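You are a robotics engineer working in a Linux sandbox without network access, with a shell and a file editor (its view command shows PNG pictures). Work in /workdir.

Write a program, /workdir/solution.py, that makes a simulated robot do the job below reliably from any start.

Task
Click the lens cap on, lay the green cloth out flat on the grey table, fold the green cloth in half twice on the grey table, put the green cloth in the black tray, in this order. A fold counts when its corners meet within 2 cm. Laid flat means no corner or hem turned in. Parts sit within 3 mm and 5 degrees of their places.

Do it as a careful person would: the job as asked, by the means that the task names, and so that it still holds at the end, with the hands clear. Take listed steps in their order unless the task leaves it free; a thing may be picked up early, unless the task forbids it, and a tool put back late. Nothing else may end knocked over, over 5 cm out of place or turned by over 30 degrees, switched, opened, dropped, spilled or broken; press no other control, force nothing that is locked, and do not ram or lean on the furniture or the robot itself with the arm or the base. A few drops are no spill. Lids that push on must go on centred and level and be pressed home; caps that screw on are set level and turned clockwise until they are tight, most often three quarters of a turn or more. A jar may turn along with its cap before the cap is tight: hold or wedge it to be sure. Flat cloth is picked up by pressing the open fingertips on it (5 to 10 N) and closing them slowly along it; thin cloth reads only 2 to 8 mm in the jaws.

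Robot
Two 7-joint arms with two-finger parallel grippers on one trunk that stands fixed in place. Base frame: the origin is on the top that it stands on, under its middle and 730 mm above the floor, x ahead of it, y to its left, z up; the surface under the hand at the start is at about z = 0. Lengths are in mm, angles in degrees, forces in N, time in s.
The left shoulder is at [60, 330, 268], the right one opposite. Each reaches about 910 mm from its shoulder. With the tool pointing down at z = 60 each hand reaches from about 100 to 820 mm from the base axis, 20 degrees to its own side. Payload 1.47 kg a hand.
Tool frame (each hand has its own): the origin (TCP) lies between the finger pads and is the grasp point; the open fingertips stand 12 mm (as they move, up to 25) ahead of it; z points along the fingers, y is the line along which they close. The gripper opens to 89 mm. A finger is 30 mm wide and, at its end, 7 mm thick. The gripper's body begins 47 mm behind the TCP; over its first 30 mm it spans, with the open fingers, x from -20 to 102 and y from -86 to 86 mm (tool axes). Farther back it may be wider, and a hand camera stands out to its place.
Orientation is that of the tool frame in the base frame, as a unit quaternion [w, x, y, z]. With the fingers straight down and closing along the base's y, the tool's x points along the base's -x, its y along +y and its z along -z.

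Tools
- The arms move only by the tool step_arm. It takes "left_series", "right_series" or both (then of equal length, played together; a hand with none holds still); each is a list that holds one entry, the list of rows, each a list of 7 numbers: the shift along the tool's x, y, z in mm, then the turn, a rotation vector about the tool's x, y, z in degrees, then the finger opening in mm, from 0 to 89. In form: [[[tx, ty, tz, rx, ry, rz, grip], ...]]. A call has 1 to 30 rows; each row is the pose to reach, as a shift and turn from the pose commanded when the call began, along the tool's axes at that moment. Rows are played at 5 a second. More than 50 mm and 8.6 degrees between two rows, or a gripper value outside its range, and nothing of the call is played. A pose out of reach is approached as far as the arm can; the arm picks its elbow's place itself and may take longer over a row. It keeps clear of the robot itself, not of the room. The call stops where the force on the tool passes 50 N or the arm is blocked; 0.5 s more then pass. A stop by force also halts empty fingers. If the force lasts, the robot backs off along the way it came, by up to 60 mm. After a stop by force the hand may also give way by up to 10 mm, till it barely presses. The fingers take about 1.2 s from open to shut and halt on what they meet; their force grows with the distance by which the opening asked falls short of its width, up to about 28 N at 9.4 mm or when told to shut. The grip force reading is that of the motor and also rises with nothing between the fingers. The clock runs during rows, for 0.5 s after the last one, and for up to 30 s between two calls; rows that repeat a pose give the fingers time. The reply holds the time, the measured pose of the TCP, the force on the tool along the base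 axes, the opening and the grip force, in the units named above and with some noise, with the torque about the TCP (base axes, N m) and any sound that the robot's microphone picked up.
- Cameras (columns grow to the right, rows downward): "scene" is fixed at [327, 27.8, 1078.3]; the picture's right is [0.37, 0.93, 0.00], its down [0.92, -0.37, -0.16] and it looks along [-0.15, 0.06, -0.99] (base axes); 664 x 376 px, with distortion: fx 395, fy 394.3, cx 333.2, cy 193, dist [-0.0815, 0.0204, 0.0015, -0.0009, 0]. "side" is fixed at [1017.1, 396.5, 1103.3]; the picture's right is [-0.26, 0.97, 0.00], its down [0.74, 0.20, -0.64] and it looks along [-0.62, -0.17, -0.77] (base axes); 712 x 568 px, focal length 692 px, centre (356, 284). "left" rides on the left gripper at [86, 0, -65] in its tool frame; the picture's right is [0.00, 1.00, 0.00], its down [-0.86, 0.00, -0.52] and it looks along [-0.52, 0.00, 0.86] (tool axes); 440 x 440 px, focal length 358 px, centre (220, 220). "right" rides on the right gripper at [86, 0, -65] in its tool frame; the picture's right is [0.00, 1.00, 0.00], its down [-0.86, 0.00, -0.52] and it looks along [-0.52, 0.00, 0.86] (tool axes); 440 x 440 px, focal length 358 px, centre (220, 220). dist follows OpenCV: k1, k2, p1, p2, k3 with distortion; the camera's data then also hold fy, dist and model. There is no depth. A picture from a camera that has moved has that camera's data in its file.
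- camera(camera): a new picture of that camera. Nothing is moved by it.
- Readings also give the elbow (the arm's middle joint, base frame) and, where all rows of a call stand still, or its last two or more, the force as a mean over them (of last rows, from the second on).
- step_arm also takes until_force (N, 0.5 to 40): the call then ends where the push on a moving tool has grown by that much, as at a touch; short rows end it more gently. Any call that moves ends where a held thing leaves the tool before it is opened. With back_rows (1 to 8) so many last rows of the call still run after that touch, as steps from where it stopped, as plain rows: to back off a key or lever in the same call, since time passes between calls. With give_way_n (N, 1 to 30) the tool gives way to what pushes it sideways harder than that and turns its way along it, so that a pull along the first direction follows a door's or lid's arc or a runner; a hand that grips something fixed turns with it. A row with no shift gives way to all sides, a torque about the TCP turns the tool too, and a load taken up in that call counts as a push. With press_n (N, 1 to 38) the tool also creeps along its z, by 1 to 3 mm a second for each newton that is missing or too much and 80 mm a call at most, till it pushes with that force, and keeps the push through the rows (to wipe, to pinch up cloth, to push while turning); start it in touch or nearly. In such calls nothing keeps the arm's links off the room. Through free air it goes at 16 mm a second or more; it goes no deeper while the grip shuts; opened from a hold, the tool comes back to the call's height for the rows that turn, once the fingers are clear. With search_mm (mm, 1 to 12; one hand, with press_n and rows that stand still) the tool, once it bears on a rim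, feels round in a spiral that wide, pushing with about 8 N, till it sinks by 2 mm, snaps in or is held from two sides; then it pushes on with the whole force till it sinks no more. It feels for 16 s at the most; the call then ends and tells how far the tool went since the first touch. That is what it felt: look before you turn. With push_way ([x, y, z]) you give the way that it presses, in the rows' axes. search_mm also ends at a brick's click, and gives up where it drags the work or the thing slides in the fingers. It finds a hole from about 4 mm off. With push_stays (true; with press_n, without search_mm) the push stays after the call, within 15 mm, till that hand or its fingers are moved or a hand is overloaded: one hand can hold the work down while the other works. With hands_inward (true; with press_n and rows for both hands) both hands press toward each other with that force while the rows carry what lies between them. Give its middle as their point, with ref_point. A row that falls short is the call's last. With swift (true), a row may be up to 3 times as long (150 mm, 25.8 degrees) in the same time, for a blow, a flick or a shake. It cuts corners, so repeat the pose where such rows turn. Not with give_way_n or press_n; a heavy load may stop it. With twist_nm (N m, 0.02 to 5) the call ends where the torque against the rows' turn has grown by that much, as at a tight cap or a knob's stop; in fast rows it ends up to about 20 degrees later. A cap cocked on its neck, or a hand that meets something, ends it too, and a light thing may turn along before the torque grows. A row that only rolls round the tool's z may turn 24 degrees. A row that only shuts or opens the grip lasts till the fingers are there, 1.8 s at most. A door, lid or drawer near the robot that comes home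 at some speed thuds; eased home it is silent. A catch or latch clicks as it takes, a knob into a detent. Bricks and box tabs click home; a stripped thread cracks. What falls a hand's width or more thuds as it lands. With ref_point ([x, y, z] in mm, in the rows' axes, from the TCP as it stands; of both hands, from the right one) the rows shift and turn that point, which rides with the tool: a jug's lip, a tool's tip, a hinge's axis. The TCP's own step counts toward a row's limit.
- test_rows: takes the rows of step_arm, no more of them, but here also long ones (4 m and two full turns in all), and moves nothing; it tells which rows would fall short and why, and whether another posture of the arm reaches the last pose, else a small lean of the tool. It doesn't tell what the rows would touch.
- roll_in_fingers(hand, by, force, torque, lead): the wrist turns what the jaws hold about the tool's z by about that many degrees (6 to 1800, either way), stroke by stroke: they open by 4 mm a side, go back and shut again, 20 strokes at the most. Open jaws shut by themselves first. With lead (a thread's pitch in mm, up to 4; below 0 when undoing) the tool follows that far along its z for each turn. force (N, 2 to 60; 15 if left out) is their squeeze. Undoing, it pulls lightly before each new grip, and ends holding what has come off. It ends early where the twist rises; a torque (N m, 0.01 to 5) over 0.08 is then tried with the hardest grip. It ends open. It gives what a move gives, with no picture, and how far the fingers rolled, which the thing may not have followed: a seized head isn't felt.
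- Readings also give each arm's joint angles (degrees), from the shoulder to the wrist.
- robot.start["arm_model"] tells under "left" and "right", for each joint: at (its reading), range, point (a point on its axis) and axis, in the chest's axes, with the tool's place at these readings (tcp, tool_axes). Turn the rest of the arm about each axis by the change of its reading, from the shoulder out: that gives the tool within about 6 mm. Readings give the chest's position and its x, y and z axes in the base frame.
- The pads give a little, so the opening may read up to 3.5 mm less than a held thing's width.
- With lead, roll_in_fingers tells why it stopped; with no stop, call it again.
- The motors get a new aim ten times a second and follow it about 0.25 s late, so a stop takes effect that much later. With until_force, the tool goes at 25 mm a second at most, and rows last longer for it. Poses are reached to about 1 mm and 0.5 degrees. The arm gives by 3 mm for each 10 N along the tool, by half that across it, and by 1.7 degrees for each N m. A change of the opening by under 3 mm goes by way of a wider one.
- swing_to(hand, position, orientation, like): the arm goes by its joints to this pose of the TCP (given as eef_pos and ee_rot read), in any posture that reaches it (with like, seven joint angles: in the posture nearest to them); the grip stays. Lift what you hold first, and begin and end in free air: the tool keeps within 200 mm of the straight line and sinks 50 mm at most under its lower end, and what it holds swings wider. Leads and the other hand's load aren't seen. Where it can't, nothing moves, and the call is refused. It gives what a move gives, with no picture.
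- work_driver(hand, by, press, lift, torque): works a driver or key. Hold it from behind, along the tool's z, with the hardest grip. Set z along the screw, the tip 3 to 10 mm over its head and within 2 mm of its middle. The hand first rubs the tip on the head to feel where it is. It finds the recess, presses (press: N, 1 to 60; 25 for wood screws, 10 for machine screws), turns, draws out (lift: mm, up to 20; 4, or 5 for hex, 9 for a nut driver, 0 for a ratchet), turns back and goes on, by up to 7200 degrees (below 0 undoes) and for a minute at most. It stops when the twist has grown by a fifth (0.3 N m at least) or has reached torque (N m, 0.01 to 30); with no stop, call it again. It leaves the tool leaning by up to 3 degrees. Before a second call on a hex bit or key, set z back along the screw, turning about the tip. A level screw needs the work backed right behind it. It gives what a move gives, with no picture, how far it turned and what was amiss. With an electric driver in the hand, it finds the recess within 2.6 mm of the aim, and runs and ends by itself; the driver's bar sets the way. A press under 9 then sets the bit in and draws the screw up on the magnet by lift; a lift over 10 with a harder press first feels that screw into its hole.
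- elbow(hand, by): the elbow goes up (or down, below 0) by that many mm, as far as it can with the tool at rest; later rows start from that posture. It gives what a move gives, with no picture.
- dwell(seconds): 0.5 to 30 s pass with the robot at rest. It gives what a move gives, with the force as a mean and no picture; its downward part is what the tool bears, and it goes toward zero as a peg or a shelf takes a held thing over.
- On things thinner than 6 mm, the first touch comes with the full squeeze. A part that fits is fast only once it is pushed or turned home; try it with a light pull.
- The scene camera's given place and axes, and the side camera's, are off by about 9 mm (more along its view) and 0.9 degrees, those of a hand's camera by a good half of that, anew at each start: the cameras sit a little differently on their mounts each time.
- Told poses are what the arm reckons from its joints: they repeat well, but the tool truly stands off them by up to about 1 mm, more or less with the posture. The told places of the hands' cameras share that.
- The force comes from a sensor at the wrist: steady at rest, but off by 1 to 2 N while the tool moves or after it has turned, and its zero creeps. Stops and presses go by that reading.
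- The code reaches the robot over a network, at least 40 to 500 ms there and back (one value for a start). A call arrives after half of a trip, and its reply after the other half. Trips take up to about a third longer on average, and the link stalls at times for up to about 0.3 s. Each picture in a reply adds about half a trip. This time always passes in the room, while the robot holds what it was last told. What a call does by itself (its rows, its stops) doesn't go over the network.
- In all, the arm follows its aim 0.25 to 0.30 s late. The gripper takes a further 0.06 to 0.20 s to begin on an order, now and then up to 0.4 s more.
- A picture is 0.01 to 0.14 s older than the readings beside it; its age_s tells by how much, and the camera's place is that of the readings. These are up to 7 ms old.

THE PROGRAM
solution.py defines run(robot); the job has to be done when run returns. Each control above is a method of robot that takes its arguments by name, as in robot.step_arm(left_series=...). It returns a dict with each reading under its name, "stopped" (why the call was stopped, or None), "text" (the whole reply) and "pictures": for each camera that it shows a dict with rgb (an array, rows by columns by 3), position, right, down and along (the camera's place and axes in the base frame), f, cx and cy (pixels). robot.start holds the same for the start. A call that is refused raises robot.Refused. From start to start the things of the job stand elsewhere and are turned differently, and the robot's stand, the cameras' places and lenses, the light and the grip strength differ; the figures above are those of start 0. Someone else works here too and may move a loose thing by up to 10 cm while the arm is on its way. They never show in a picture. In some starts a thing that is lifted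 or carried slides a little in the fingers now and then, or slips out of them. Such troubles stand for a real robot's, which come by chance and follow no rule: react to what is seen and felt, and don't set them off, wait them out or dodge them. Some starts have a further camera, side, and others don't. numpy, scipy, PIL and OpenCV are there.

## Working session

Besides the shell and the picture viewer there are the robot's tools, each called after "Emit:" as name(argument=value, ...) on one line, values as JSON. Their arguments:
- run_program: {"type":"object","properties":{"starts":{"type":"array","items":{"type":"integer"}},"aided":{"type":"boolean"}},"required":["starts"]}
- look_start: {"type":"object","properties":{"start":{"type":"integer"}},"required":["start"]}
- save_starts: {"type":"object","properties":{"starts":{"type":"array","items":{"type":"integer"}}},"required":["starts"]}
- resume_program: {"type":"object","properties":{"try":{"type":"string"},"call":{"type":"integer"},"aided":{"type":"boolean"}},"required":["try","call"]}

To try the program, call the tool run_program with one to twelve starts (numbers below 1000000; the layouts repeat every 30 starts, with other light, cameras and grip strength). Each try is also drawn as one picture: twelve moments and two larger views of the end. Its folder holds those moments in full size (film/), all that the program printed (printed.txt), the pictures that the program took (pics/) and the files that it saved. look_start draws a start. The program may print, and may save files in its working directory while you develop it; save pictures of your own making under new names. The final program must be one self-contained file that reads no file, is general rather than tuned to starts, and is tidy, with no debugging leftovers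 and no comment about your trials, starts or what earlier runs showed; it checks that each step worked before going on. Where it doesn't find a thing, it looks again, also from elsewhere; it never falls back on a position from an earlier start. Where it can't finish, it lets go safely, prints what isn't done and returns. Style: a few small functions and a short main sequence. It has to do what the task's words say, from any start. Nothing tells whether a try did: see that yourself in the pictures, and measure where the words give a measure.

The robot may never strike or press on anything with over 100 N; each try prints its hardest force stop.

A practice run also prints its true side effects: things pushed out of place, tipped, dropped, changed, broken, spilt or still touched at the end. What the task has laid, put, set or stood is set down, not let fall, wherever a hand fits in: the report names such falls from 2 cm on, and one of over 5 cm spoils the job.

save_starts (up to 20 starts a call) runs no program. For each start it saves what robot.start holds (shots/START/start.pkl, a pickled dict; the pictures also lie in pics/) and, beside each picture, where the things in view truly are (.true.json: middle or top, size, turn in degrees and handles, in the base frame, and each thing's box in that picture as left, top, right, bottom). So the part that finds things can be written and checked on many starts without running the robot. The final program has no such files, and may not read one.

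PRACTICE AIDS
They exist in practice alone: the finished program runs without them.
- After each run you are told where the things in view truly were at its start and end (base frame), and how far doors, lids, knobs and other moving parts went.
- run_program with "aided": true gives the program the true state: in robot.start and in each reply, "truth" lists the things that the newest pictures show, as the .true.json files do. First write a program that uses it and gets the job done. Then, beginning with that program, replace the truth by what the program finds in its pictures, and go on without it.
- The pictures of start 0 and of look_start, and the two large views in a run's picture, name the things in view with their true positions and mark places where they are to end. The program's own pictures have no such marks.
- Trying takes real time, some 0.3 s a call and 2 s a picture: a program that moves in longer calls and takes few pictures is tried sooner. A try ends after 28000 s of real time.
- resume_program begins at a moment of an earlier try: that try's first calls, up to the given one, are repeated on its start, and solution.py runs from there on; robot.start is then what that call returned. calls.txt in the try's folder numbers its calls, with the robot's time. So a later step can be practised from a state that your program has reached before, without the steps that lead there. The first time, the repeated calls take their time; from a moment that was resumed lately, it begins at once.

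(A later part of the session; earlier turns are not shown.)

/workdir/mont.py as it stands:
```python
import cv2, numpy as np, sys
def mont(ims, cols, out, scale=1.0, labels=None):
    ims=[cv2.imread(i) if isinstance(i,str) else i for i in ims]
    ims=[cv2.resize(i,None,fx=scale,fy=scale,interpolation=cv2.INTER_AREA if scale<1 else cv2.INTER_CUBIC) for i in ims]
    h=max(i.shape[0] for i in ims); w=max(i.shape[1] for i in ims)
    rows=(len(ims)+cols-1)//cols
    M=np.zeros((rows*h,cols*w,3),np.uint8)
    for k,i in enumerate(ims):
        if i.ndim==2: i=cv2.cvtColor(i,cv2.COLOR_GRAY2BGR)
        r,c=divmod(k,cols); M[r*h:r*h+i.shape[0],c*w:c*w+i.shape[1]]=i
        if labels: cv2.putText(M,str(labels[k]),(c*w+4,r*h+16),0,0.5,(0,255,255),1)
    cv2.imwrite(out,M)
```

View /workdir/v/a.png

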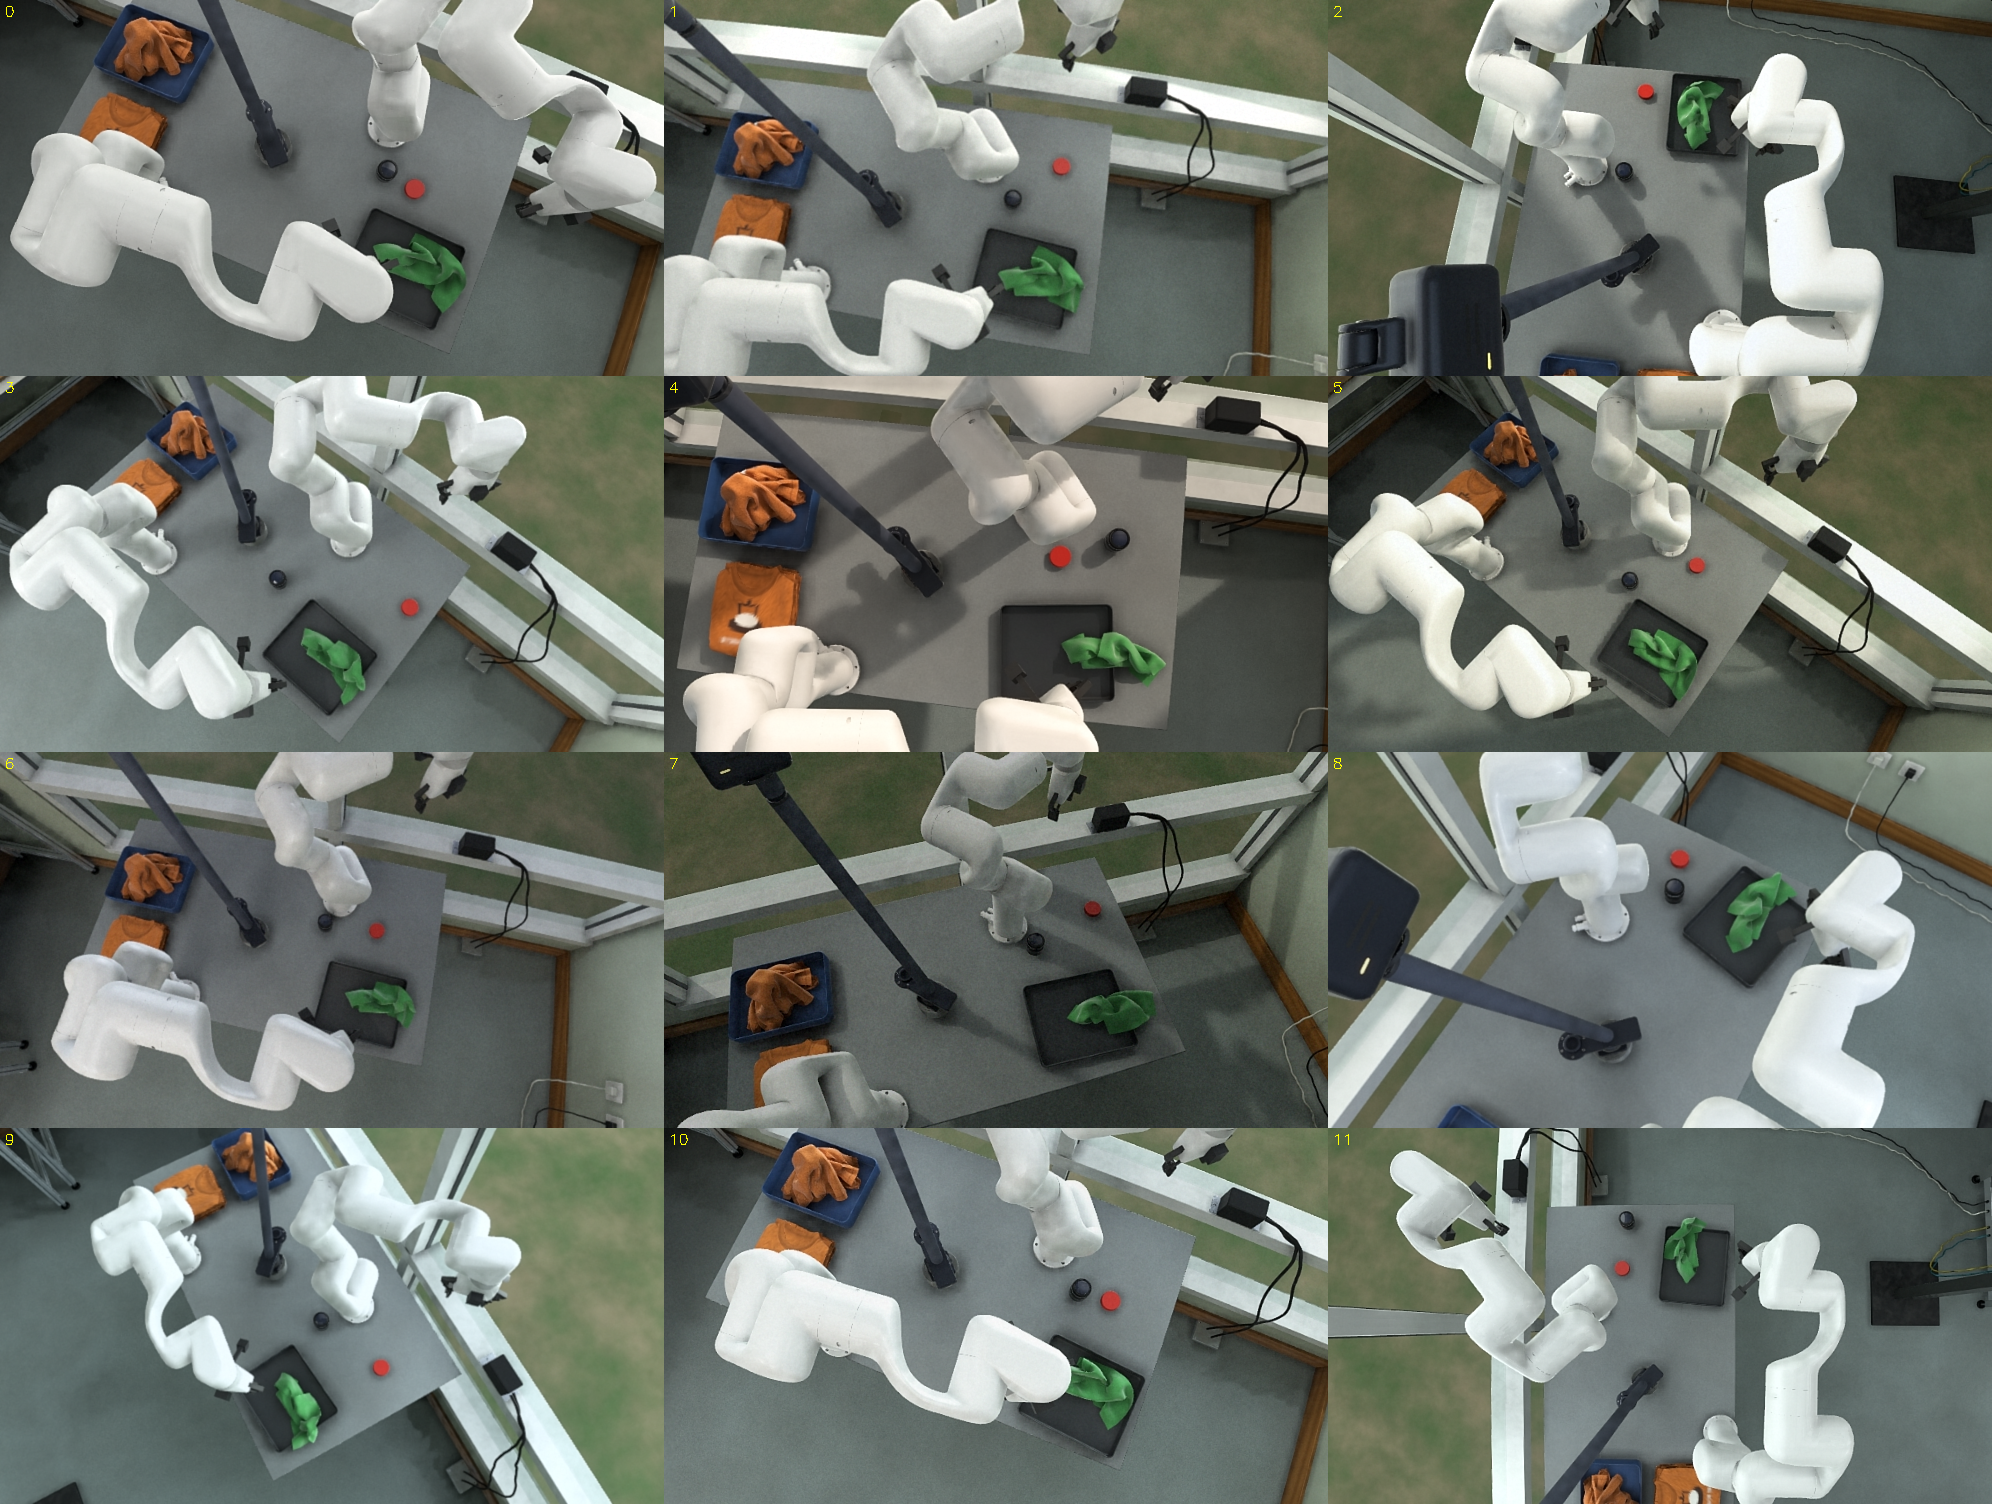

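View /workdir/v/b.png

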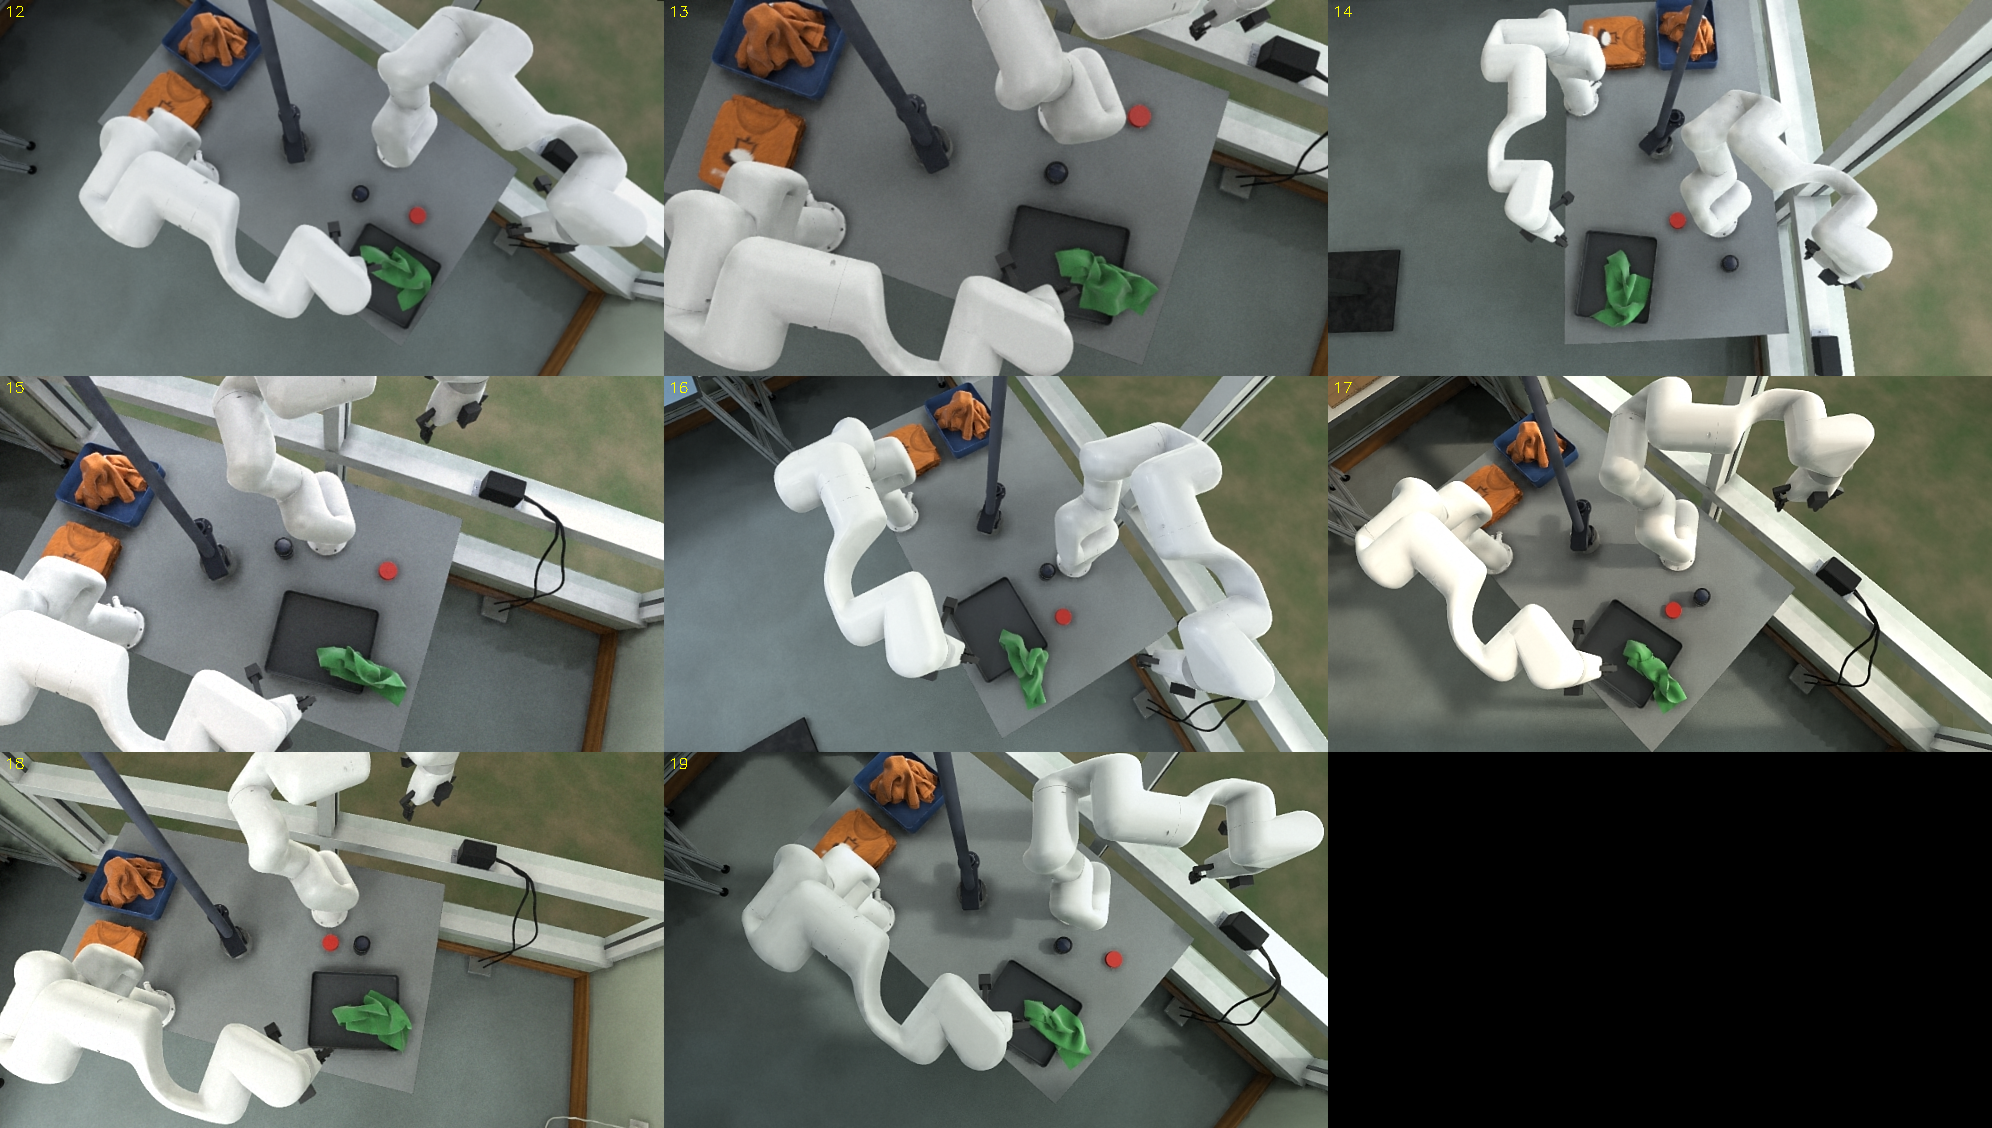

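```bash
cd /workdir; python3 -c "
import json,pickle,glob
for i in range(20):
    T={}
    for f in glob.glob(f'shots/{i}/pics/*.true.json'):
        for t in json.load(open(f))['things']: t.pop('box',None); T[t.pop('name')]=t
    print(i)
    for k,t in T.items(): print('   ',k,t)
"
```

```text
0
    camera lens {'centre': [180.0, 265.0, 30.0], 'size': [56.0, 56.0, 60.0], 'yaw': -104.0, 'tilt': 0, 'foot_top_z': [0.0, 60.0]}
    lens cap {'centre': [254.0, 322.0, 8.0], 'size': [55.0, 55.0, 16.0], 'yaw': -72.0, 'tilt': 0, 'foot_top_z': [0.0, 16.0]}
    green cloth {'centre': [444.0, 239.0, 26.0], 'corners': [[534.0, 337.0, 53.0], [368.0, 276.0, 5.0], [357.0, 152.0, 12.0], [586.0, 252.0, 34.0]], 'top_z': 65.0, 'own_corners': [[374.0, 211.0, 5.0], [444.0, 259.0, 5.0], [586.0, 252.0, 34.0], [368.0, 276.0, 5.0]], 'lies_open': 0.26}
    grey table {'top': [-7.0, 35.0, 0.0], 'size': [1270.0, 710.0], 'yaw': 45.0}
    cloth tray {'top': [439.0, 202.0, 4.0], 'size': [274.0, 234.0], 'yaw': 44.0}
    black tray {'centre': [439.0, 202.0, 15.0], 'size': [280.0, 240.0, 30.0], 'yaw': 44.0, 'tilt': 0, 'foot_top_z': [0.0, 30.0]}
1
    camera lens {'centre': [204.0, 321.0, 30.0], 'size': [56.0, 56.0, 60.0], 'yaw': 68.0, 'tilt': 0, 'foot_top_z': [0.0, 60.0]}
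    lens cap {'centre': [204.0, 513.0, 8.0], 'size': [55.0, 55.0, 16.0], 'yaw': -152.0, 'tilt': 0, 'foot_top_z': [0.0, 16.0]}
    green cloth {'centre': [443.0, 241.0, 24.0], 'corners': [[539.0, 336.0, 19.0], [360.0, 304.0, 5.0], [399.0, 149.0, 36.0], [584.0, 273.0, 1.0]], 'top_z': 59.0, 'own_corners': [[376.0, 219.0, 5.0], [454.0, 250.0, 5.0], [584.0, 273.0, 1.0], [360.0, 304.0, 5.0]], 'lies_open': 0.27}
    grey table {'top': [-7.0, 35.0, 0.0], 'size': [1270.0, 710.0], 'yaw': 45.0}
    cloth tray {'top': [409.0, 209.0, 4.0], 'size': [274.0, 234.0], 'yaw': 40.0}
    black tray {'centre': [409.0, 209.0, 15.0], 'size': [280.0, 240.0, 30.0], 'yaw': 40.0, 'tilt': 0, 'foot_top_z': [0.0, 30.0]}
2
    camera lens {'centre': [137.0, 234.0, 30.0], 'size': [56.0, 56.0, 60.0], 'yaw': 94.0, 'tilt': 0, 'foot_top_z': [0.0, 60.0]}
    lens cap {'centre': [374.0, 422.0, 8.0], 'size': [55.0, 55.0, 16.0], 'yaw': -143.0, 'tilt': 0, 'foot_top_z': [0.0, 16.0]}
    green cloth {'centre': [446.0, 238.0, 25.0], 'corners': [[525.0, 339.0, 18.0], [362.0, 176.0, 19.0], [363.0, 156.0, 6.0], [595.0, 261.0, 5.0]], 'top_z': 64.0, 'own_corners': [[374.0, 218.0, 5.0], [443.0, 260.0, 5.0], [595.0, 261.0, 5.0], [385.0, 235.0, 5.0]], 'lies_open': 0.25}
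    cloth tray {'top': [472.0, 227.0, 4.0], 'size': [274.0, 234.0], 'yaw': 45.0}
    black tray {'centre': [472.0, 227.0, 15.0], 'size': [280.0, 240.0, 30.0], 'yaw': 45.0, 'tilt': 0, 'foot_top_z': [0.0, 30.0]}
3
    camera lens {'centre': [186.0, 83.0, 30.0], 'size': [56.0, 56.0, 60.0], 'yaw': -47.0, 'tilt': 0, 'foot_top_z': [0.0, 60.0]}
    lens cap {'centre': [314.0, 503.0, 8.0], 'size': [55.0, 55.0, 16.0], 'yaw': -145.0, 'tilt': 0, 'foot_top_z': [0.0, 16.0]}
    green cloth {'centre': [449.0, 235.0, 25.0], 'corners': [[543.0, 327.0, 24.0], [351.0, 159.0, 17.0], [351.0, 159.0, 17.0], [590.0, 257.0, 29.0]], 'top_z': 62.0, 'own_corners': [[372.0, 208.0, 5.0], [446.0, 255.0, 5.0], [590.0, 257.0, 29.0], [398.0, 262.0, 5.0]], 'lies_open': 0.22}
    grey table {'top': [-7.0, 35.0, 0.0], 'size': [1270.0, 710.0], 'yaw': 45.0}
    cloth tray {'top': [438.0, 199.0, 4.0], 'size': [274.0, 234.0], 'yaw': 44.0}
    black tray {'centre': [438.0, 199.0, 15.0], 'size': [280.0, 240.0, 30.0], 'yaw': 44.0, 'tilt': 0, 'foot_top_z': [0.0, 30.0]}
4
    camera lens {'centre': [246.0, 433.0, 30.0], 'size': [56.0, 56.0, 60.0], 'yaw': 69.0, 'tilt': 0, 'foot_top_z': [0.0, 60.0]}
    lens cap {'centre': [188.0, 297.0, 8.0], 'size': [55.0, 55.0, 16.0], 'yaw': 32.0, 'tilt': 0, 'foot_top_z': [0.0, 16.0]}
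    green cloth {'centre': [453.0, 235.0, 29.0], 'corners': [[565.0, 336.0, 6.0], [362.0, 170.0, 12.0], [402.0, 149.0, 31.0], [584.0, 263.0, 1.0]], 'top_z': 68.0, 'own_corners': [[377.0, 220.0, 5.0], [459.0, 240.0, 5.0], [584.0, 263.0, 1.0], [407.0, 258.0, 23.0]], 'lies_open': 0.19}
    grey table {'top': [-7.0, 35.0, 0.0], 'size': [1270.0, 710.0], 'yaw': 45.0}
    cloth tray {'top': [370.0, 137.0, 4.0], 'size': [274.0, 234.0], 'yaw': 52.0}
    black tray {'centre': [370.0, 137.0, 15.0], 'size': [280.0, 240.0, 30.0], 'yaw': 52.0, 'tilt': 0, 'foot_top_z': [0.0, 30.0]}
5
    camera lens {'centre': [199.0, 173.0, 30.0], 'size': [56.0, 56.0, 60.0], 'yaw': 38.0, 'tilt': 0, 'foot_top_z': [0.0, 60.0]}
    lens cap {'centre': [167.0, 408.0, 8.0], 'size': [55.0, 55.0, 16.0], 'yaw': -7.0, 'tilt': 0, 'foot_top_z': [0.0, 16.0]}
    green cloth {'centre': [444.0, 237.0, 26.0], 'corners': [[503.0, 347.0, 53.0], [368.0, 246.0, 5.0], [410.0, 145.0, 36.0], [596.0, 280.0, 37.0]], 'top_z': 63.0, 'own_corners': [[377.0, 218.0, 5.0], [452.0, 251.0, 5.0], [596.0, 280.0, 37.0], [368.0, 246.0, 5.0]], 'lies_open': 0.26}
    grey table {'top': [-7.0, 35.0, 0.0], 'size': [1270.0, 710.0], 'yaw': 45.0}
    cloth tray {'top': [436.0, 221.0, 4.0], 'size': [274.0, 234.0], 'yaw': 51.0}
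    black tray {'centre': [436.0, 221.0, 15.0], 'size': [280.0, 240.0, 30.0], 'yaw': 51.0, 'tilt': 0, 'foot_top_z': [0.0, 30.0]}
6
    camera lens {'centre': [110.0, 231.0, 30.0], 'size': [56.0, 56.0, 60.0], 'yaw': -78.0, 'tilt': 0, 'foot_top_z': [0.0, 60.0]}
    lens cap {'centre': [231.0, 375.0, 8.0], 'size': [55.0, 55.0, 16.0], 'yaw': 38.0, 'tilt': 0, 'foot_top_z': [0.0, 16.0]}
    green cloth {'centre': [444.0, 234.0, 26.0], 'corners': [[516.0, 323.0, 31.0], [355.0, 154.0, 16.0], [410.0, 146.0, 41.0], [574.0, 266.0, 1.0]], 'top_z': 70.0, 'own_corners': [[376.0, 218.0, 5.0], [449.0, 249.0, 5.0], [574.0, 266.0, 1.0], [382.0, 270.0, 5.0]], 'lies_open': 0.21}
    grey table {'top': [-7.0, 35.0, 0.0], 'size': [1270.0, 710.0], 'yaw': 45.0}
    cloth tray {'top': [415.0, 177.0, 4.0], 'size': [274.0, 234.0], 'yaw': 42.0}
    black tray {'centre': [415.0, 177.0, 15.0], 'size': [280.0, 240.0, 30.0], 'yaw': 42.0, 'tilt': 0, 'foot_top_z': [0.0, 30.0]}
7
    camera lens {'centre': [171.0, 305.0, 30.0], 'size': [56.0, 56.0, 60.0], 'yaw': -41.0, 'tilt': 0, 'foot_top_z': [0.0, 60.0]}
    lens cap {'centre': [273.0, 527.0, 8.0], 'size': [55.0, 55.0, 16.0], 'yaw': 51.0, 'tilt': 0, 'foot_top_z': [0.0, 16.0]}
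    green cloth {'centre': [458.0, 231.0, 25.0], 'corners': [[548.0, 351.0, 3.0], [360.0, 150.0, 5.0], [384.0, 146.0, 12.0], [588.0, 288.0, 1.0]], 'top_z': 59.0, 'own_corners': [[367.0, 200.0, 5.0], [463.0, 249.0, 5.0], [588.0, 288.0, 1.0], [487.0, 166.0, 5.0]], 'lies_open': 0.24}
    grey table {'top': [-7.0, 35.0, 0.0], 'size': [1270.0, 710.0], 'yaw': 45.0}
    cloth tray {'top': [386.0, 167.0, 4.0], 'size': [274.0, 234.0], 'yaw': 42.0}
8
    camera lens {'centre': [260.0, 355.0, 30.0], 'size': [56.0, 56.0, 60.0], 'yaw': -161.0, 'tilt': 0, 'foot_top_z': [0.0, 60.0]}
    lens cap {'centre': [309.0, 463.0, 8.0], 'size': [55.0, 55.0, 16.0], 'yaw': -56.0, 'tilt': 0, 'foot_top_z': [0.0, 16.0]}
    green cloth {'centre': [450.0, 232.0, 26.0], 'corners': [[557.0, 333.0, 35.0], [360.0, 198.0, 5.0], [365.0, 147.0, 5.0], [585.0, 254.0, 35.0]], 'top_z': 62.0, 'own_corners': [[360.0, 198.0, 5.0], [459.0, 242.0, 5.0], [585.0, 254.0, 35.0], [389.0, 267.0, 5.0]], 'lies_open': 0.22}
    cloth tray {'top': [425.0, 212.0, 4.0], 'size': [274.0, 234.0], 'yaw': 33.0}
    black tray {'centre': [425.0, 212.0, 15.0], 'size': [280.0, 240.0, 30.0], 'yaw': 33.0, 'tilt': 0, 'foot_top_z': [0.0, 30.0]}
9
    camera lens {'centre': [154.0, 232.0, 30.0], 'size': [56.0, 56.0, 60.0], 'yaw': -57.0, 'tilt': 0, 'foot_top_z': [0.0, 60.0]}
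    lens cap {'centre': [249.0, 471.0, 8.0], 'size': [55.0, 55.0, 16.0], 'yaw': -161.0, 'tilt': 0, 'foot_top_z': [0.0, 16.0]}
    green cloth {'centre': [450.0, 236.0, 26.0], 'corners': [[536.0, 326.0, 24.0], [360.0, 166.0, 20.0], [402.0, 150.0, 38.0], [589.0, 267.0, 14.0]], 'top_z': 66.0, 'own_corners': [[372.0, 215.0, 5.0], [445.0, 259.0, 5.0], [589.0, 267.0, 14.0], [400.0, 263.0, 5.0]], 'lies_open': 0.21}
    grey table {'top': [-7.0, 35.0, 0.0], 'size': [1270.0, 710.0], 'yaw': 45.0}
    cloth tray {'top': [435.0, 194.0, 4.0], 'size': [274.0, 234.0], 'yaw': 51.0}
    black tray {'centre': [435.0, 194.0, 15.0], 'size': [280.0, 240.0, 30.0], 'yaw': 51.0, 'tilt': 0, 'foot_top_z': [0.0, 30.0]}
10
    camera lens {'centre': [209.0, 336.0, 30.0], 'size': [56.0, 56.0, 60.0], 'yaw': 54.0, 'tilt': 0, 'foot_top_z': [0.0, 60.0]}
    lens cap {'centre': [269.0, 408.0, 8.0], 'size': [55.0, 55.0, 16.0], 'yaw': 105.0, 'tilt': 0, 'foot_top_z': [0.0, 16.0]}
    green cloth {'centre': [447.0, 239.0, 24.0], 'corners': [[522.0, 348.0, 31.0], [379.0, 260.0, 5.0], [399.0, 149.0, 33.0], [589.0, 248.0, 5.0]], 'top_z': 65.0, 'own_corners': [[378.0, 220.0, 5.0], [447.0, 257.0, 5.0], [589.0, 248.0, 5.0], [379.0, 260.0, 5.0]], 'lies_open': 0.26}
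    grey table {'top': [-7.0, 35.0, 0.0], 'size': [1270.0, 710.0], 'yaw': 45.0}
    cloth tray {'top': [474.0, 219.0, 4.0], 'size': [274.0, 234.0], 'yaw': 40.0}
    black tray {'centre': [474.0, 219.0, 15.0], 'size': [280.0, 240.0, 30.0], 'yaw': 40.0, 'tilt': 0, 'foot_top_z': [0.0, 30.0]}
11
    camera lens {'centre': [366.0, 466.0, 30.0], 'size': [56.0, 56.0, 60.0], 'yaw': 75.0, 'tilt': 0, 'foot_top_z': [0.0, 60.0]}
    lens cap {'centre': [228.0, 355.0, 8.0], 'size': [55.0, 55.0, 16.0], 'yaw': 101.0, 'tilt': 0, 'foot_top_z': [0.0, 16.0]}
    green cloth {'centre': [441.0, 233.0, 25.0], 'corners': [[512.0, 314.0, 40.0], [365.0, 272.0, 5.0], [358.0, 146.0, 5.0], [574.0, 253.0, 1.0]], 'top_z': 82.0, 'own_corners': [[374.0, 208.0, 5.0], [456.0, 243.0, 5.0], [574.0, 253.0, 1.0], [365.0, 272.0, 5.0]], 'lies_open': 0.21}
    grey table {'top': [-7.0, 35.0, 0.0], 'size': [1270.0, 710.0], 'yaw': 45.0}
    cloth tray {'top': [421.0, 170.0, 4.0], 'size': [274.0, 234.0], 'yaw': 40.0}
    black tray {'centre': [421.0, 170.0, 15.0], 'size': [280.0, 240.0, 30.0], 'yaw': 40.0, 'tilt': 0, 'foot_top_z': [0.0, 30.0]}
12
    camera lens {'centre': [194.0, 183.0, 30.0], 'size': [56.0, 56.0, 60.0], 'yaw': -93.0, 'tilt': 0, 'foot_top_z': [0.0, 60.0]}
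    lens cap {'centre': [292.0, 359.0, 8.0], 'size': [55.0, 55.0, 16.0], 'yaw': -45.0, 'tilt': 0, 'foot_top_z': [0.0, 16.0]}
    green cloth {'centre': [446.0, 242.0, 24.0], 'corners': [[505.0, 356.0, 38.0], [378.0, 275.0, 5.0], [361.0, 156.0, 9.0], [587.0, 258.0, 5.0]], 'top_z': 64.0, 'own_corners': [[375.0, 216.0, 5.0], [446.0, 256.0, 5.0], [587.0, 258.0, 5.0], [378.0, 275.0, 5.0]], 'lies_open': 0.26}
    grey table {'top': [-7.0, 35.0, 0.0], 'size': [1270.0, 710.0], 'yaw': 45.0}
    cloth tray {'top': [463.0, 224.0, 4.0], 'size': [274.0, 234.0], 'yaw': 51.0}
    black tray {'centre': [463.0, 224.0, 15.0], 'size': [280.0, 240.0, 30.0], 'yaw': 51.0, 'tilt': 0, 'foot_top_z': [0.0, 30.0]}
13
    camera lens {'centre': [189.0, 241.0, 30.0], 'size': [56.0, 56.0, 60.0], 'yaw': -47.0, 'tilt': 0, 'foot_top_z': [0.0, 60.0]}
    lens cap {'centre': [149.0, 495.0, 8.0], 'size': [55.0, 55.0, 16.0], 'yaw': -62.0, 'tilt': 0, 'foot_top_z': [0.0, 16.0]}
    green cloth {'centre': [458.0, 230.0, 24.0], 'corners': [[549.0, 346.0, 14.0], [360.0, 168.0, 17.0], [412.0, 147.0, 39.0], [592.0, 284.0, 1.0]], 'top_z': 60.0, 'own_corners': [[376.0, 219.0, 5.0], [451.0, 260.0, 5.0], [592.0, 284.0, 1.0], [503.0, 155.0, 5.0]], 'lies_open': 0.24}
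    grey table {'top': [-7.0, 35.0, 0.0], 'size': [1270.0, 710.0], 'yaw': 45.0}
    cloth tray {'top': [393.0, 165.0, 4.0], 'size': [274.0, 234.0], 'yaw': 52.0}
    black tray {'centre': [393.0, 165.0, 15.0], 'size': [280.0, 240.0, 30.0], 'yaw': 52.0, 'tilt': 0, 'foot_top_z': [0.0, 30.0]}
14
    camera lens {'centre': [156.0, 454.0, 30.0], 'size': [56.0, 56.0, 60.0], 'yaw': -100.0, 'tilt': 0, 'foot_top_z': [0.0, 60.0]}
    lens cap {'centre': [158.0, 231.0, 8.0], 'size': [55.0, 55.0, 16.0], 'yaw': -129.0, 'tilt': 0, 'foot_top_z': [0.0, 16.0]}
    green cloth {'centre': [445.0, 239.0, 25.0], 'corners': [[509.0, 339.0, 53.0], [364.0, 297.0, 5.0], [363.0, 157.0, 6.0], [581.0, 233.0, 21.0]], 'top_z': 63.0, 'own_corners': [[376.0, 218.0, 5.0], [442.0, 260.0, 5.0], [581.0, 233.0, 21.0], [364.0, 297.0, 5.0]], 'lies_open': 0.26}
    grey table {'top': [-7.0, 35.0, 0.0], 'size': [1270.0, 710.0], 'yaw': 45.0}
    cloth tray {'top': [430.0, 210.0, 4.0], 'size': [274.0, 234.0], 'yaw': 36.0}
    black tray {'centre': [430.0, 210.0, 15.0], 'size': [280.0, 240.0, 30.0], 'yaw': 36.0, 'tilt': 0, 'foot_top_z': [0.0, 30.0]}
15
    camera lens {'centre': [49.0, 194.0, 30.0], 'size': [56.0, 56.0, 60.0], 'yaw': -86.0, 'tilt': 0, 'foot_top_z': [0.0, 60.0]}
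    lens cap {'centre': [240.0, 444.0, 8.0], 'size': [55.0, 55.0, 16.0], 'yaw': 15.0, 'tilt': 0, 'foot_top_z': [0.0, 16.0]}
    green cloth {'centre': [452.0, 233.0, 29.0], 'corners': [[557.0, 335.0, 12.0], [356.0, 160.0, 17.0], [406.0, 148.0, 47.0], [595.0, 292.0, 1.0]], 'top_z': 72.0, 'own_corners': [[370.0, 206.0, 5.0], [444.0, 262.0, 5.0], [595.0, 292.0, 1.0], [387.0, 235.0, 58.0]], 'lies_open': 0.2}
    grey table {'top': [-7.0, 35.0, 0.0], 'size': [1270.0, 710.0], 'yaw': 45.0}
    cloth tray {'top': [343.0, 182.0, 4.0], 'size': [274.0, 234.0], 'yaw': 51.0}
    black tray {'centre': [343.0, 182.0, 15.0], 'size': [280.0, 240.0, 30.0], 'yaw': 51.0, 'tilt': 0, 'foot_top_z': [0.0, 30.0]}
16
    camera lens {'centre': [134.0, 242.0, 30.0], 'size': [56.0, 56.0, 60.0], 'yaw': 44.0, 'tilt': 0, 'foot_top_z': [0.0, 60.0]}
    lens cap {'centre': [268.0, 334.0, 8.0], 'size': [55.0, 55.0, 16.0], 'yaw': -137.0, 'tilt': 0, 'foot_top_z': [0.0, 16.0]}
    green cloth {'centre': [451.0, 240.0, 28.0], 'corners': [[554.0, 342.0, 1.0], [362.0, 146.0, 6.0], [374.0, 143.0, 11.0], [594.0, 292.0, 1.0]], 'top_z': 75.0, 'own_corners': [[375.0, 196.0, 5.0], [453.0, 254.0, 1.0], [594.0, 292.0, 1.0], [394.0, 300.0, 14.0]], 'lies_open': 0.22}
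    grey table {'top': [-7.0, 35.0, 0.0], 'size': [1270.0, 710.0], 'yaw': 45.0}
    cloth tray {'top': [365.0, 126.0, 4.0], 'size': [274.0, 234.0], 'yaw': 46.0}
    black tray {'centre': [365.0, 126.0, 15.0], 'size': [280.0, 240.0, 30.0], 'yaw': 46.0, 'tilt': 0, 'foot_top_z': [0.0, 30.0]}
17
    camera lens {'centre': [225.0, 405.0, 30.0], 'size': [56.0, 56.0, 60.0], 'yaw': -98.0, 'tilt': 0, 'foot_top_z': [0.0, 60.0]}
    lens cap {'centre': [263.0, 310.0, 8.0], 'size': [55.0, 55.0, 16.0], 'yaw': -53.0, 'tilt': 0, 'foot_top_z': [0.0, 16.0]}
    green cloth {'centre': [452.0, 232.0, 27.0], 'corners': [[543.0, 345.0, 5.0], [359.0, 166.0, 13.0], [400.0, 147.0, 33.0], [590.0, 271.0, 1.0]], 'top_z': 61.0, 'own_corners': [[377.0, 218.0, 5.0], [457.0, 251.0, 5.0], [590.0, 271.0, 1.0], [421.0, 259.0, 27.0]], 'lies_open': 0.19}
    grey table {'top': [-7.0, 35.0, 0.0], 'size': [1270.0, 710.0], 'yaw': 45.0}
    cloth tray {'top': [397.0, 159.0, 4.0], 'size': [274.0, 234.0], 'yaw': 55.0}
    black tray {'centre': [397.0, 159.0, 15.0], 'size': [280.0, 240.0, 30.0], 'yaw': 55.0, 'tilt': 0, 'foot_top_z': [0.0, 30.0]}
18
    camera lens {'centre': [231.0, 349.0, 30.0], 'size': [56.0, 56.0, 60.0], 'yaw': 117.0, 'tilt': 0, 'foot_top_z': [0.0, 60.0]}
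    lens cap {'centre': [164.0, 270.0, 8.0], 'size': [55.0, 55.0, 16.0], 'yaw': 170.0, 'tilt': 0, 'foot_top_z': [0.0, 16.0]}
    green cloth {'centre': [445.0, 243.0, 23.0], 'corners': [[535.0, 340.0, 9.0], [368.0, 298.0, 5.0], [364.0, 155.0, 5.0], [586.0, 273.0, 2.0]], 'top_z': 57.0, 'own_corners': [[374.0, 218.0, 5.0], [447.0, 258.0, 5.0], [586.0, 273.0, 2.0], [368.0, 298.0, 5.0]], 'lies_open': 0.26}
    grey table {'top': [-7.0, 35.0, 0.0], 'size': [1270.0, 710.0], 'yaw': 45.0}
    black tray {'centre': [397.0, 215.0, 15.0], 'size': [280.0, 240.0, 30.0], 'yaw': 56.0, 'tilt': 0, 'foot_top_z': [0.0, 30.0]}
19
    camera lens {'centre': [192.0, 286.0, 30.0], 'size': [56.0, 56.0, 60.0], 'yaw': 10.0, 'tilt': 0, 'foot_top_z': [0.0, 60.0]}
    lens cap {'centre': [244.0, 454.0, 8.0], 'size': [55.0, 55.0, 16.0], 'yaw': -122.0, 'tilt': 0, 'foot_top_z': [0.0, 16.0]}
    green cloth {'centre': [448.0, 241.0, 27.0], 'corners': [[538.0, 359.0, 1.0], [361.0, 164.0, 15.0], [361.0, 152.0, 10.0], [594.0, 288.0, 1.0]], 'top_z': 64.0, 'own_corners': [[371.0, 213.0, 5.0], [446.0, 260.0, 5.0], [594.0, 288.0, 1.0], [381.0, 272.0, 5.0]], 'lies_open': 0.25}
    grey table {'top': [-7.0, 35.0, 0.0], 'size': [1270.0, 710.0], 'yaw': 45.0}
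    cloth tray {'top': [401.0, 160.0, 4.0], 'size': [274.0, 234.0], 'yaw': 55.0}
    black tray {'centre': [401.0, 160.0, 15.0], 'size': [280.0, 240.0, 30.0], 'yaw': 55.0, 'tilt': 0, 'foot_top_z': [0.0, 30.0]}
```

Emit:
save_starts(starts=[20,21,22,23,24,25,26,27,28,29,30,31,32,33,34,35,36,37,38,39])

```text
shots/20: start.pkl, pics/000_scene.true.json, pics/000_right.true.json, pics/000_left.true.json, pics/000_side.true.json
shots/21: start.pkl, pics/000_scene.true.json, pics/000_right.true.json, pics/000_left.true.json, pics/000_side.true.json
shots/22: start.pkl, pics/000_scene.true.json, pics/000_right.true.json, pics/000_left.true.json, pics/000_side.true.json
shots/23: start.pkl, pics/000_scene.true.json, pics/000_right.true.json, pics/000_left.true.json, pics/000_side.true.json
shots/24: start.pkl, pics/000_scene.true.json, pics/000_right.true.json, pics/000_left.true.json, pics/000_side.true.json
shots/25: start.pkl, pics/000_scene.true.json, pics/000_right.true.json, pics/000_left.true.json, pics/000_side.true.json
shots/26: start.pkl, pics/000_scene.true.json, pics/000_right.true.json, pics/000_left.true.json, pics/000_side.true.json
shots/27: start.pkl, pics/000_scene.true.json, pics/000_right.true.json, pics/000_left.true.json, pics/000_side.true.json
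shots/28: start.pkl, pics/000_scene.true.json, pics/000_right.true.json, pics/000_left.true.json, pics/000_side.true.json
shots/29: start.pkl, pics/000_scene.true.json, pics/000_right.true.json, pics/000_left.true.json, pics/000_side.true.json
shots/30: start.pkl, pics/000_scene.true.json, pics/000_right.true.json, pics/000_left.true.json, pics/000_side.true.json
shots/31: start.pkl, pics/000_scene.true.json, pics/000_right.true.json, pics/000_left.true.json, pics/000_side.true.json
shots/32: start.pkl, pics/000_scene.true.json, pics/000_right.true.json, pics/000_left.true.json, pics/000_side.true.json
shots/33: start.pkl, pics/000_scene.true.json, pics/000_right.true.json, pics/000_left.true.json, pics/000_side.true.json
shots/34: start.pkl, pics/000_scene.true.json, pics/000_right.true.json, pics/000_left.true.json, pics/000_side.true.json
shots/35: start.pkl, pics/000_scene.true.json, pics/000_right.true.json, pics/000_left.true.json, pics/000_side.true.json
shots/36: start.pkl, pics/000_scene.true.json, pics/000_right.true.json, pics/000_left.true.json, pics/000_side.true.json
shots/37: start.pkl, pics/000_scene.true.json, pics/000_right.true.json, pics/000_left.true.json, pics/000_side.true.json
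shots/38: start.pkl, pics/000_scene.true.json, pics/000_right.true.json, pics/000_left.true.json, pics/000_side.true.json
shots/39: start.pkl, pics/000_scene.true.json, pics/000_right.true.json, pics/000_left.true.json, pics/000_side.true.json
```

```bash
cd /workdir; python3 -c "
from mont import *
mont([f'shots/{i}/pics/000_side.png' for i in range(1,13)],4,'v/a.png',0.7,list(range(1,13)))
"; python3 -c "
import json,pickle,glob
for i in range(20,40):
    T={}
    d=pickle.load(open(f'shots/{i}/start.pkl','rb'))
    for f in glob.glob(f'shots/{i}/pics/*.true.json'):
        for t in json.load(open(f))['things']: t.pop('box',None); T[t.pop('name')]=t
    print(i,list(d['pictures']),d['left_eef_pos'],d['right_eef_pos'],d['left_ee_rot'],d['right_ee_rot'],{k:(t.get('centre',t.get('top'))[:2],t.get('yaw')) for k,t in T.items()})
"
```

```text
20 ['scene', 'right', 'left', 'side'] [66.2, 623.8, 333.8] [459.7, 52.6, 265.8] [0.0, 0.0, 1.0, 0.0] [0.0, -0.001, 1.0, 0.0] {'camera lens': ([133.0, 199.0], 17.0), 'lens cap': ([211.0, 384.0], 46.0), 'green cloth': ([449.0, 232.0], None), 'grey table': ([-7.0, 35.0], 45.0), 'cloth tray': ([418.0, 222.0], 40.0), 'black tray': ([418.0, 222.0], 40.0)}
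21 ['scene', 'right', 'left', 'side'] [186.0, 710.9, 308.0] [462.7, 6.5, 313.4] [0.002, -0.003, 1.0, -0.001] [-0.001, -0.001, 1.0, 0.0] {'camera lens': ([262.0, 355.0], -33.0), 'lens cap': ([159.0, 257.0], -20.0), 'green cloth': ([450.0, 234.0], None), 'grey table': ([-7.0, 35.0], 45.0), 'cloth tray': ([398.0, 208.0], 54.0), 'black tray': ([398.0, 208.0], 54.0)}
22 ['scene', 'right', 'left', 'side'] [375.6, 527.4, 332.4] [462.4, 21.0, 306.5] [-0.001, 0.0, 1.0, 0.0] [0.001, 0.0, 1.0, 0.0] {'camera lens': ([215.0, 178.0], 135.0), 'lens cap': ([258.0, 295.0], 179.0), 'green cloth': ([442.0, 238.0], None), 'grey table': ([-7.0, 35.0], 45.0), 'cloth tray': ([454.0, 224.0], 45.0), 'black tray': ([454.0, 224.0], 45.0)}
23 ['scene', 'right', 'left', 'side'] [375.9, 540.1, 370.1] [514.7, 9.8, 308.5] [0.0, 0.0, 1.0, 0.0] [0.001, 0.0, 1.0, 0.0] {'camera lens': ([159.0, 272.0], -2.0), 'lens cap': ([322.0, 463.0], 13.0), 'green cloth': ([453.0, 236.0], None), 'cloth tray': ([355.0, 171.0], 39.0), 'black tray': ([355.0, 171.0], 39.0)}
24 ['scene', 'right', 'left', 'side'] [377.0, 404.7, 349.5] [462.9, 8.3, 315.9] [0.0, -0.001, 1.0, 0.0] [0.0, 0.0, 1.0, 0.0] {'camera lens': ([191.0, 210.0], -158.0), 'lens cap': ([259.0, 287.0], -47.0), 'green cloth': ([445.0, 235.0], None), 'grey table': ([-7.0, 35.0], 45.0), 'cloth tray': ([438.0, 167.0], 44.0), 'black tray': ([438.0, 167.0], 44.0)}
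25 ['scene', 'right', 'left', 'side'] [65.4, 624.2, 362.3] [386.3, 64.6, 286.5] [0.0, -0.002, 1.0, 0.002] [0.0, 0.0, 1.0, -0.001] {'camera lens': ([147.0, 192.0], -52.0), 'lens cap': ([243.0, 460.0], 150.0), 'green cloth': ([447.0, 243.0], None), 'grey table': ([-7.0, 35.0], 45.0), 'cloth tray': ([410.0, 279.0], 49.0), 'black tray': ([410.0, 279.0], 49.0)}
26 ['scene', 'right', 'left', 'side'] [65.7, 623.9, 277.1] [386.6, 63.9, 351.3] [0.0, 0.0, 1.0, 0.0] [0.0, 0.0, 1.0, 0.0] {'camera lens': ([177.0, 300.0], 140.0), 'lens cap': ([280.0, 427.0], 42.0), 'green cloth': ([445.0, 240.0], None), 'grey table': ([-7.0, 35.0], 45.0), 'cloth tray': ([448.0, 193.0], 44.0), 'black tray': ([448.0, 193.0], 44.0)}
27 ['scene', 'right', 'left', 'side'] [65.8, 623.7, 352.8] [462.2, 24.6, 319.1] [0.0, 0.0, 1.0, 0.0] [0.0, 0.0, 1.0, 0.0] {'camera lens': ([186.0, 375.0], -44.0), 'lens cap': ([250.0, 484.0], -128.0), 'green cloth': ([448.0, 235.0], None), 'grey table': ([-7.0, 35.0], 45.0), 'cloth tray': ([426.0, 196.0], 55.0), 'black tray': ([426.0, 196.0], 55.0)}
28 ['scene', 'right', 'left', 'side'] [66.1, 623.7, 314.9] [386.0, 66.7, 331.2] [0.0, 0.0, 1.0, 0.0] [0.0, 0.0, 1.0, 0.0] {'camera lens': ([233.0, 464.0], 154.0), 'lens cap': ([121.0, 129.0], 68.0), 'green cloth': ([450.0, 235.0], None), 'grey table': ([-7.0, 35.0], 45.0), 'cloth tray': ([411.0, 211.0], 39.0), 'black tray': ([411.0, 211.0], 39.0)}
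29 ['scene', 'right', 'left', 'side'] [358.7, 385.0, 319.8] [462.5, 17.6, 342.6] [0.001, -0.001, 1.0, 0.001] [0.0, 0.0, 1.0, 0.0] {'camera lens': ([180.0, 253.0], -90.0), 'lens cap': ([314.0, 382.0], 72.0), 'green cloth': ([447.0, 239.0], None), 'grey table': ([-7.0, 35.0], 45.0), 'cloth tray': ([437.0, 202.0], 43.0), 'black tray': ([437.0, 202.0], 43.0)}
30 ['scene', 'right', 'left', 'side'] [381.7, 452.5, 326.8] [460.8, 39.8, 264.7] [0.0, 0.0, 1.0, 0.0] [0.0, 0.0, 1.0, 0.0] {'camera lens': ([180.0, 265.0], -104.0), 'lens cap': ([254.0, 322.0], -72.0), 'green cloth': ([444.0, 239.0], None), 'grey table': ([-7.0, 35.0], 45.0), 'cloth tray': ([439.0, 202.0], 44.0), 'black tray': ([439.0, 202.0], 44.0)}
31 ['scene', 'right', 'left', 'side'] [66.4, 623.5, 314.4] [389.2, 43.0, 340.3] [0.0, 0.0, 1.0, -0.001] [0.0, 0.0, 1.0, -0.001] {'camera lens': ([204.0, 321.0], 68.0), 'lens cap': ([205.0, 513.0], -152.0), 'green cloth': ([443.0, 241.0], None), 'grey table': ([-7.0, 35.0], 45.0), 'cloth tray': ([409.0, 209.0], 40.0), 'black tray': ([409.0, 209.0], 40.0)}
32 ['scene', 'right', 'left', 'side'] [378.3, 517.0, 352.8] [391.2, 20.4, 366.3] [0.0, 0.0, 1.0, 0.0] [0.001, -0.001, 1.0, 0.0] {'camera lens': ([137.0, 234.0], 94.0), 'lens cap': ([374.0, 422.0], -143.0), 'green cloth': ([446.0, 238.0], None), 'grey table': ([-7.0, 35.0], 45.0), 'cloth tray': ([472.0, 227.0], 45.0), 'black tray': ([472.0, 227.0], 45.0)}
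33 ['scene', 'right', 'left', 'side'] [67.0, 623.7, 342.6] [385.9, 68.6, 357.6] [0.0, 0.0, 1.0, 0.0] [0.0, 0.0, 1.0, 0.0] {'camera lens': ([186.0, 83.0], -47.0), 'lens cap': ([314.0, 503.0], -145.0), 'green cloth': ([449.0, 235.0], None), 'grey table': ([-7.0, 35.0], 45.0), 'cloth tray': ([438.0, 199.0], 44.0), 'black tray': ([438.0, 199.0], 44.0)}
34 ['scene', 'right', 'left', 'side'] [65.9, 623.8, 332.5] [462.6, 18.8, 276.8] [-0.001, 0.001, 1.0, 0.001] [0.0, 0.0, 1.0, 0.0] {'camera lens': ([246.0, 433.0], 69.0), 'lens cap': ([189.0, 297.0], 32.0), 'green cloth': ([453.0, 234.0], None), 'grey table': ([-7.0, 35.0], 45.0), 'cloth tray': ([370.0, 137.0], 52.0), 'black tray': ([370.0, 137.0], 52.0)}
35 ['scene', 'right', 'left', 'side'] [65.8, 623.5, 280.2] [462.7, 10.5, 334.5] [0.0, -0.001, 1.0, -0.001] [0.0, 0.001, 1.0, 0.0] {'camera lens': ([199.0, 173.0], 38.0), 'lens cap': ([167.0, 408.0], -7.0), 'green cloth': ([444.0, 237.0], None), 'grey table': ([-7.0, 35.0], 45.0), 'cloth tray': ([437.0, 221.0], 51.0), 'black tray': ([437.0, 221.0], 51.0)}
36 ['scene', 'right', 'left', 'side'] [66.3, 623.6, 361.6] [390.3, 33.1, 315.6] [0.0, 0.001, 1.0, -0.001] [0.0, 0.0, 1.0, 0.0] {'camera lens': ([110.0, 231.0], -78.0), 'lens cap': ([231.0, 375.0], 38.0), 'green cloth': ([444.0, 234.0], None), 'grey table': ([-7.0, 35.0], 45.0), 'cloth tray': ([415.0, 177.0], 42.0), 'black tray': ([415.0, 177.0], 42.0)}
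37 ['scene', 'right', 'left', 'side'] [66.0, 623.8, 334.0] [665.3, -329.4, 216.6] [0.0, 0.0, 1.0, 0.0] [0.001, 0.0, 1.0, 0.001] {'camera lens': ([171.0, 305.0], -41.0), 'lens cap': ([273.0, 527.0], 51.0), 'green cloth': ([458.0, 231.0], None), 'grey table': ([-7.0, 35.0], 45.0), 'cloth tray': ([386.0, 167.0], 42.0)}
38 ['scene', 'right', 'left', 'side'] [66.2, 623.5, 370.2] [318.1, 42.3, 368.7] [0.0, 0.0, 1.0, 0.0] [0.001, -0.001, 1.0, 0.0] {'camera lens': ([260.0, 356.0], -161.0), 'lens cap': ([309.0, 464.0], -56.0), 'green cloth': ([450.0, 233.0], None), 'grey table': ([-7.0, 35.0], 45.0), 'black tray': ([425.0, 212.0], 33.0)}
39 ['scene', 'right', 'left', 'side'] [65.3, 624.1, 275.4] [506.6, 3.0, 320.5] [0.0, 0.0, 1.0, 0.001] [0.0, -0.001, 1.0, 0.0] {'camera lens': ([154.0, 232.0], -57.0), 'lens cap': ([249.0, 471.0], -161.0), 'green cloth': ([450.0, 236.0], None), 'grey table': ([-7.0, 35.0], 45.0), 'cloth tray': ([435.0, 194.0], 51.0), 'black tray': ([435.0, 194.0], 51.0)}
```

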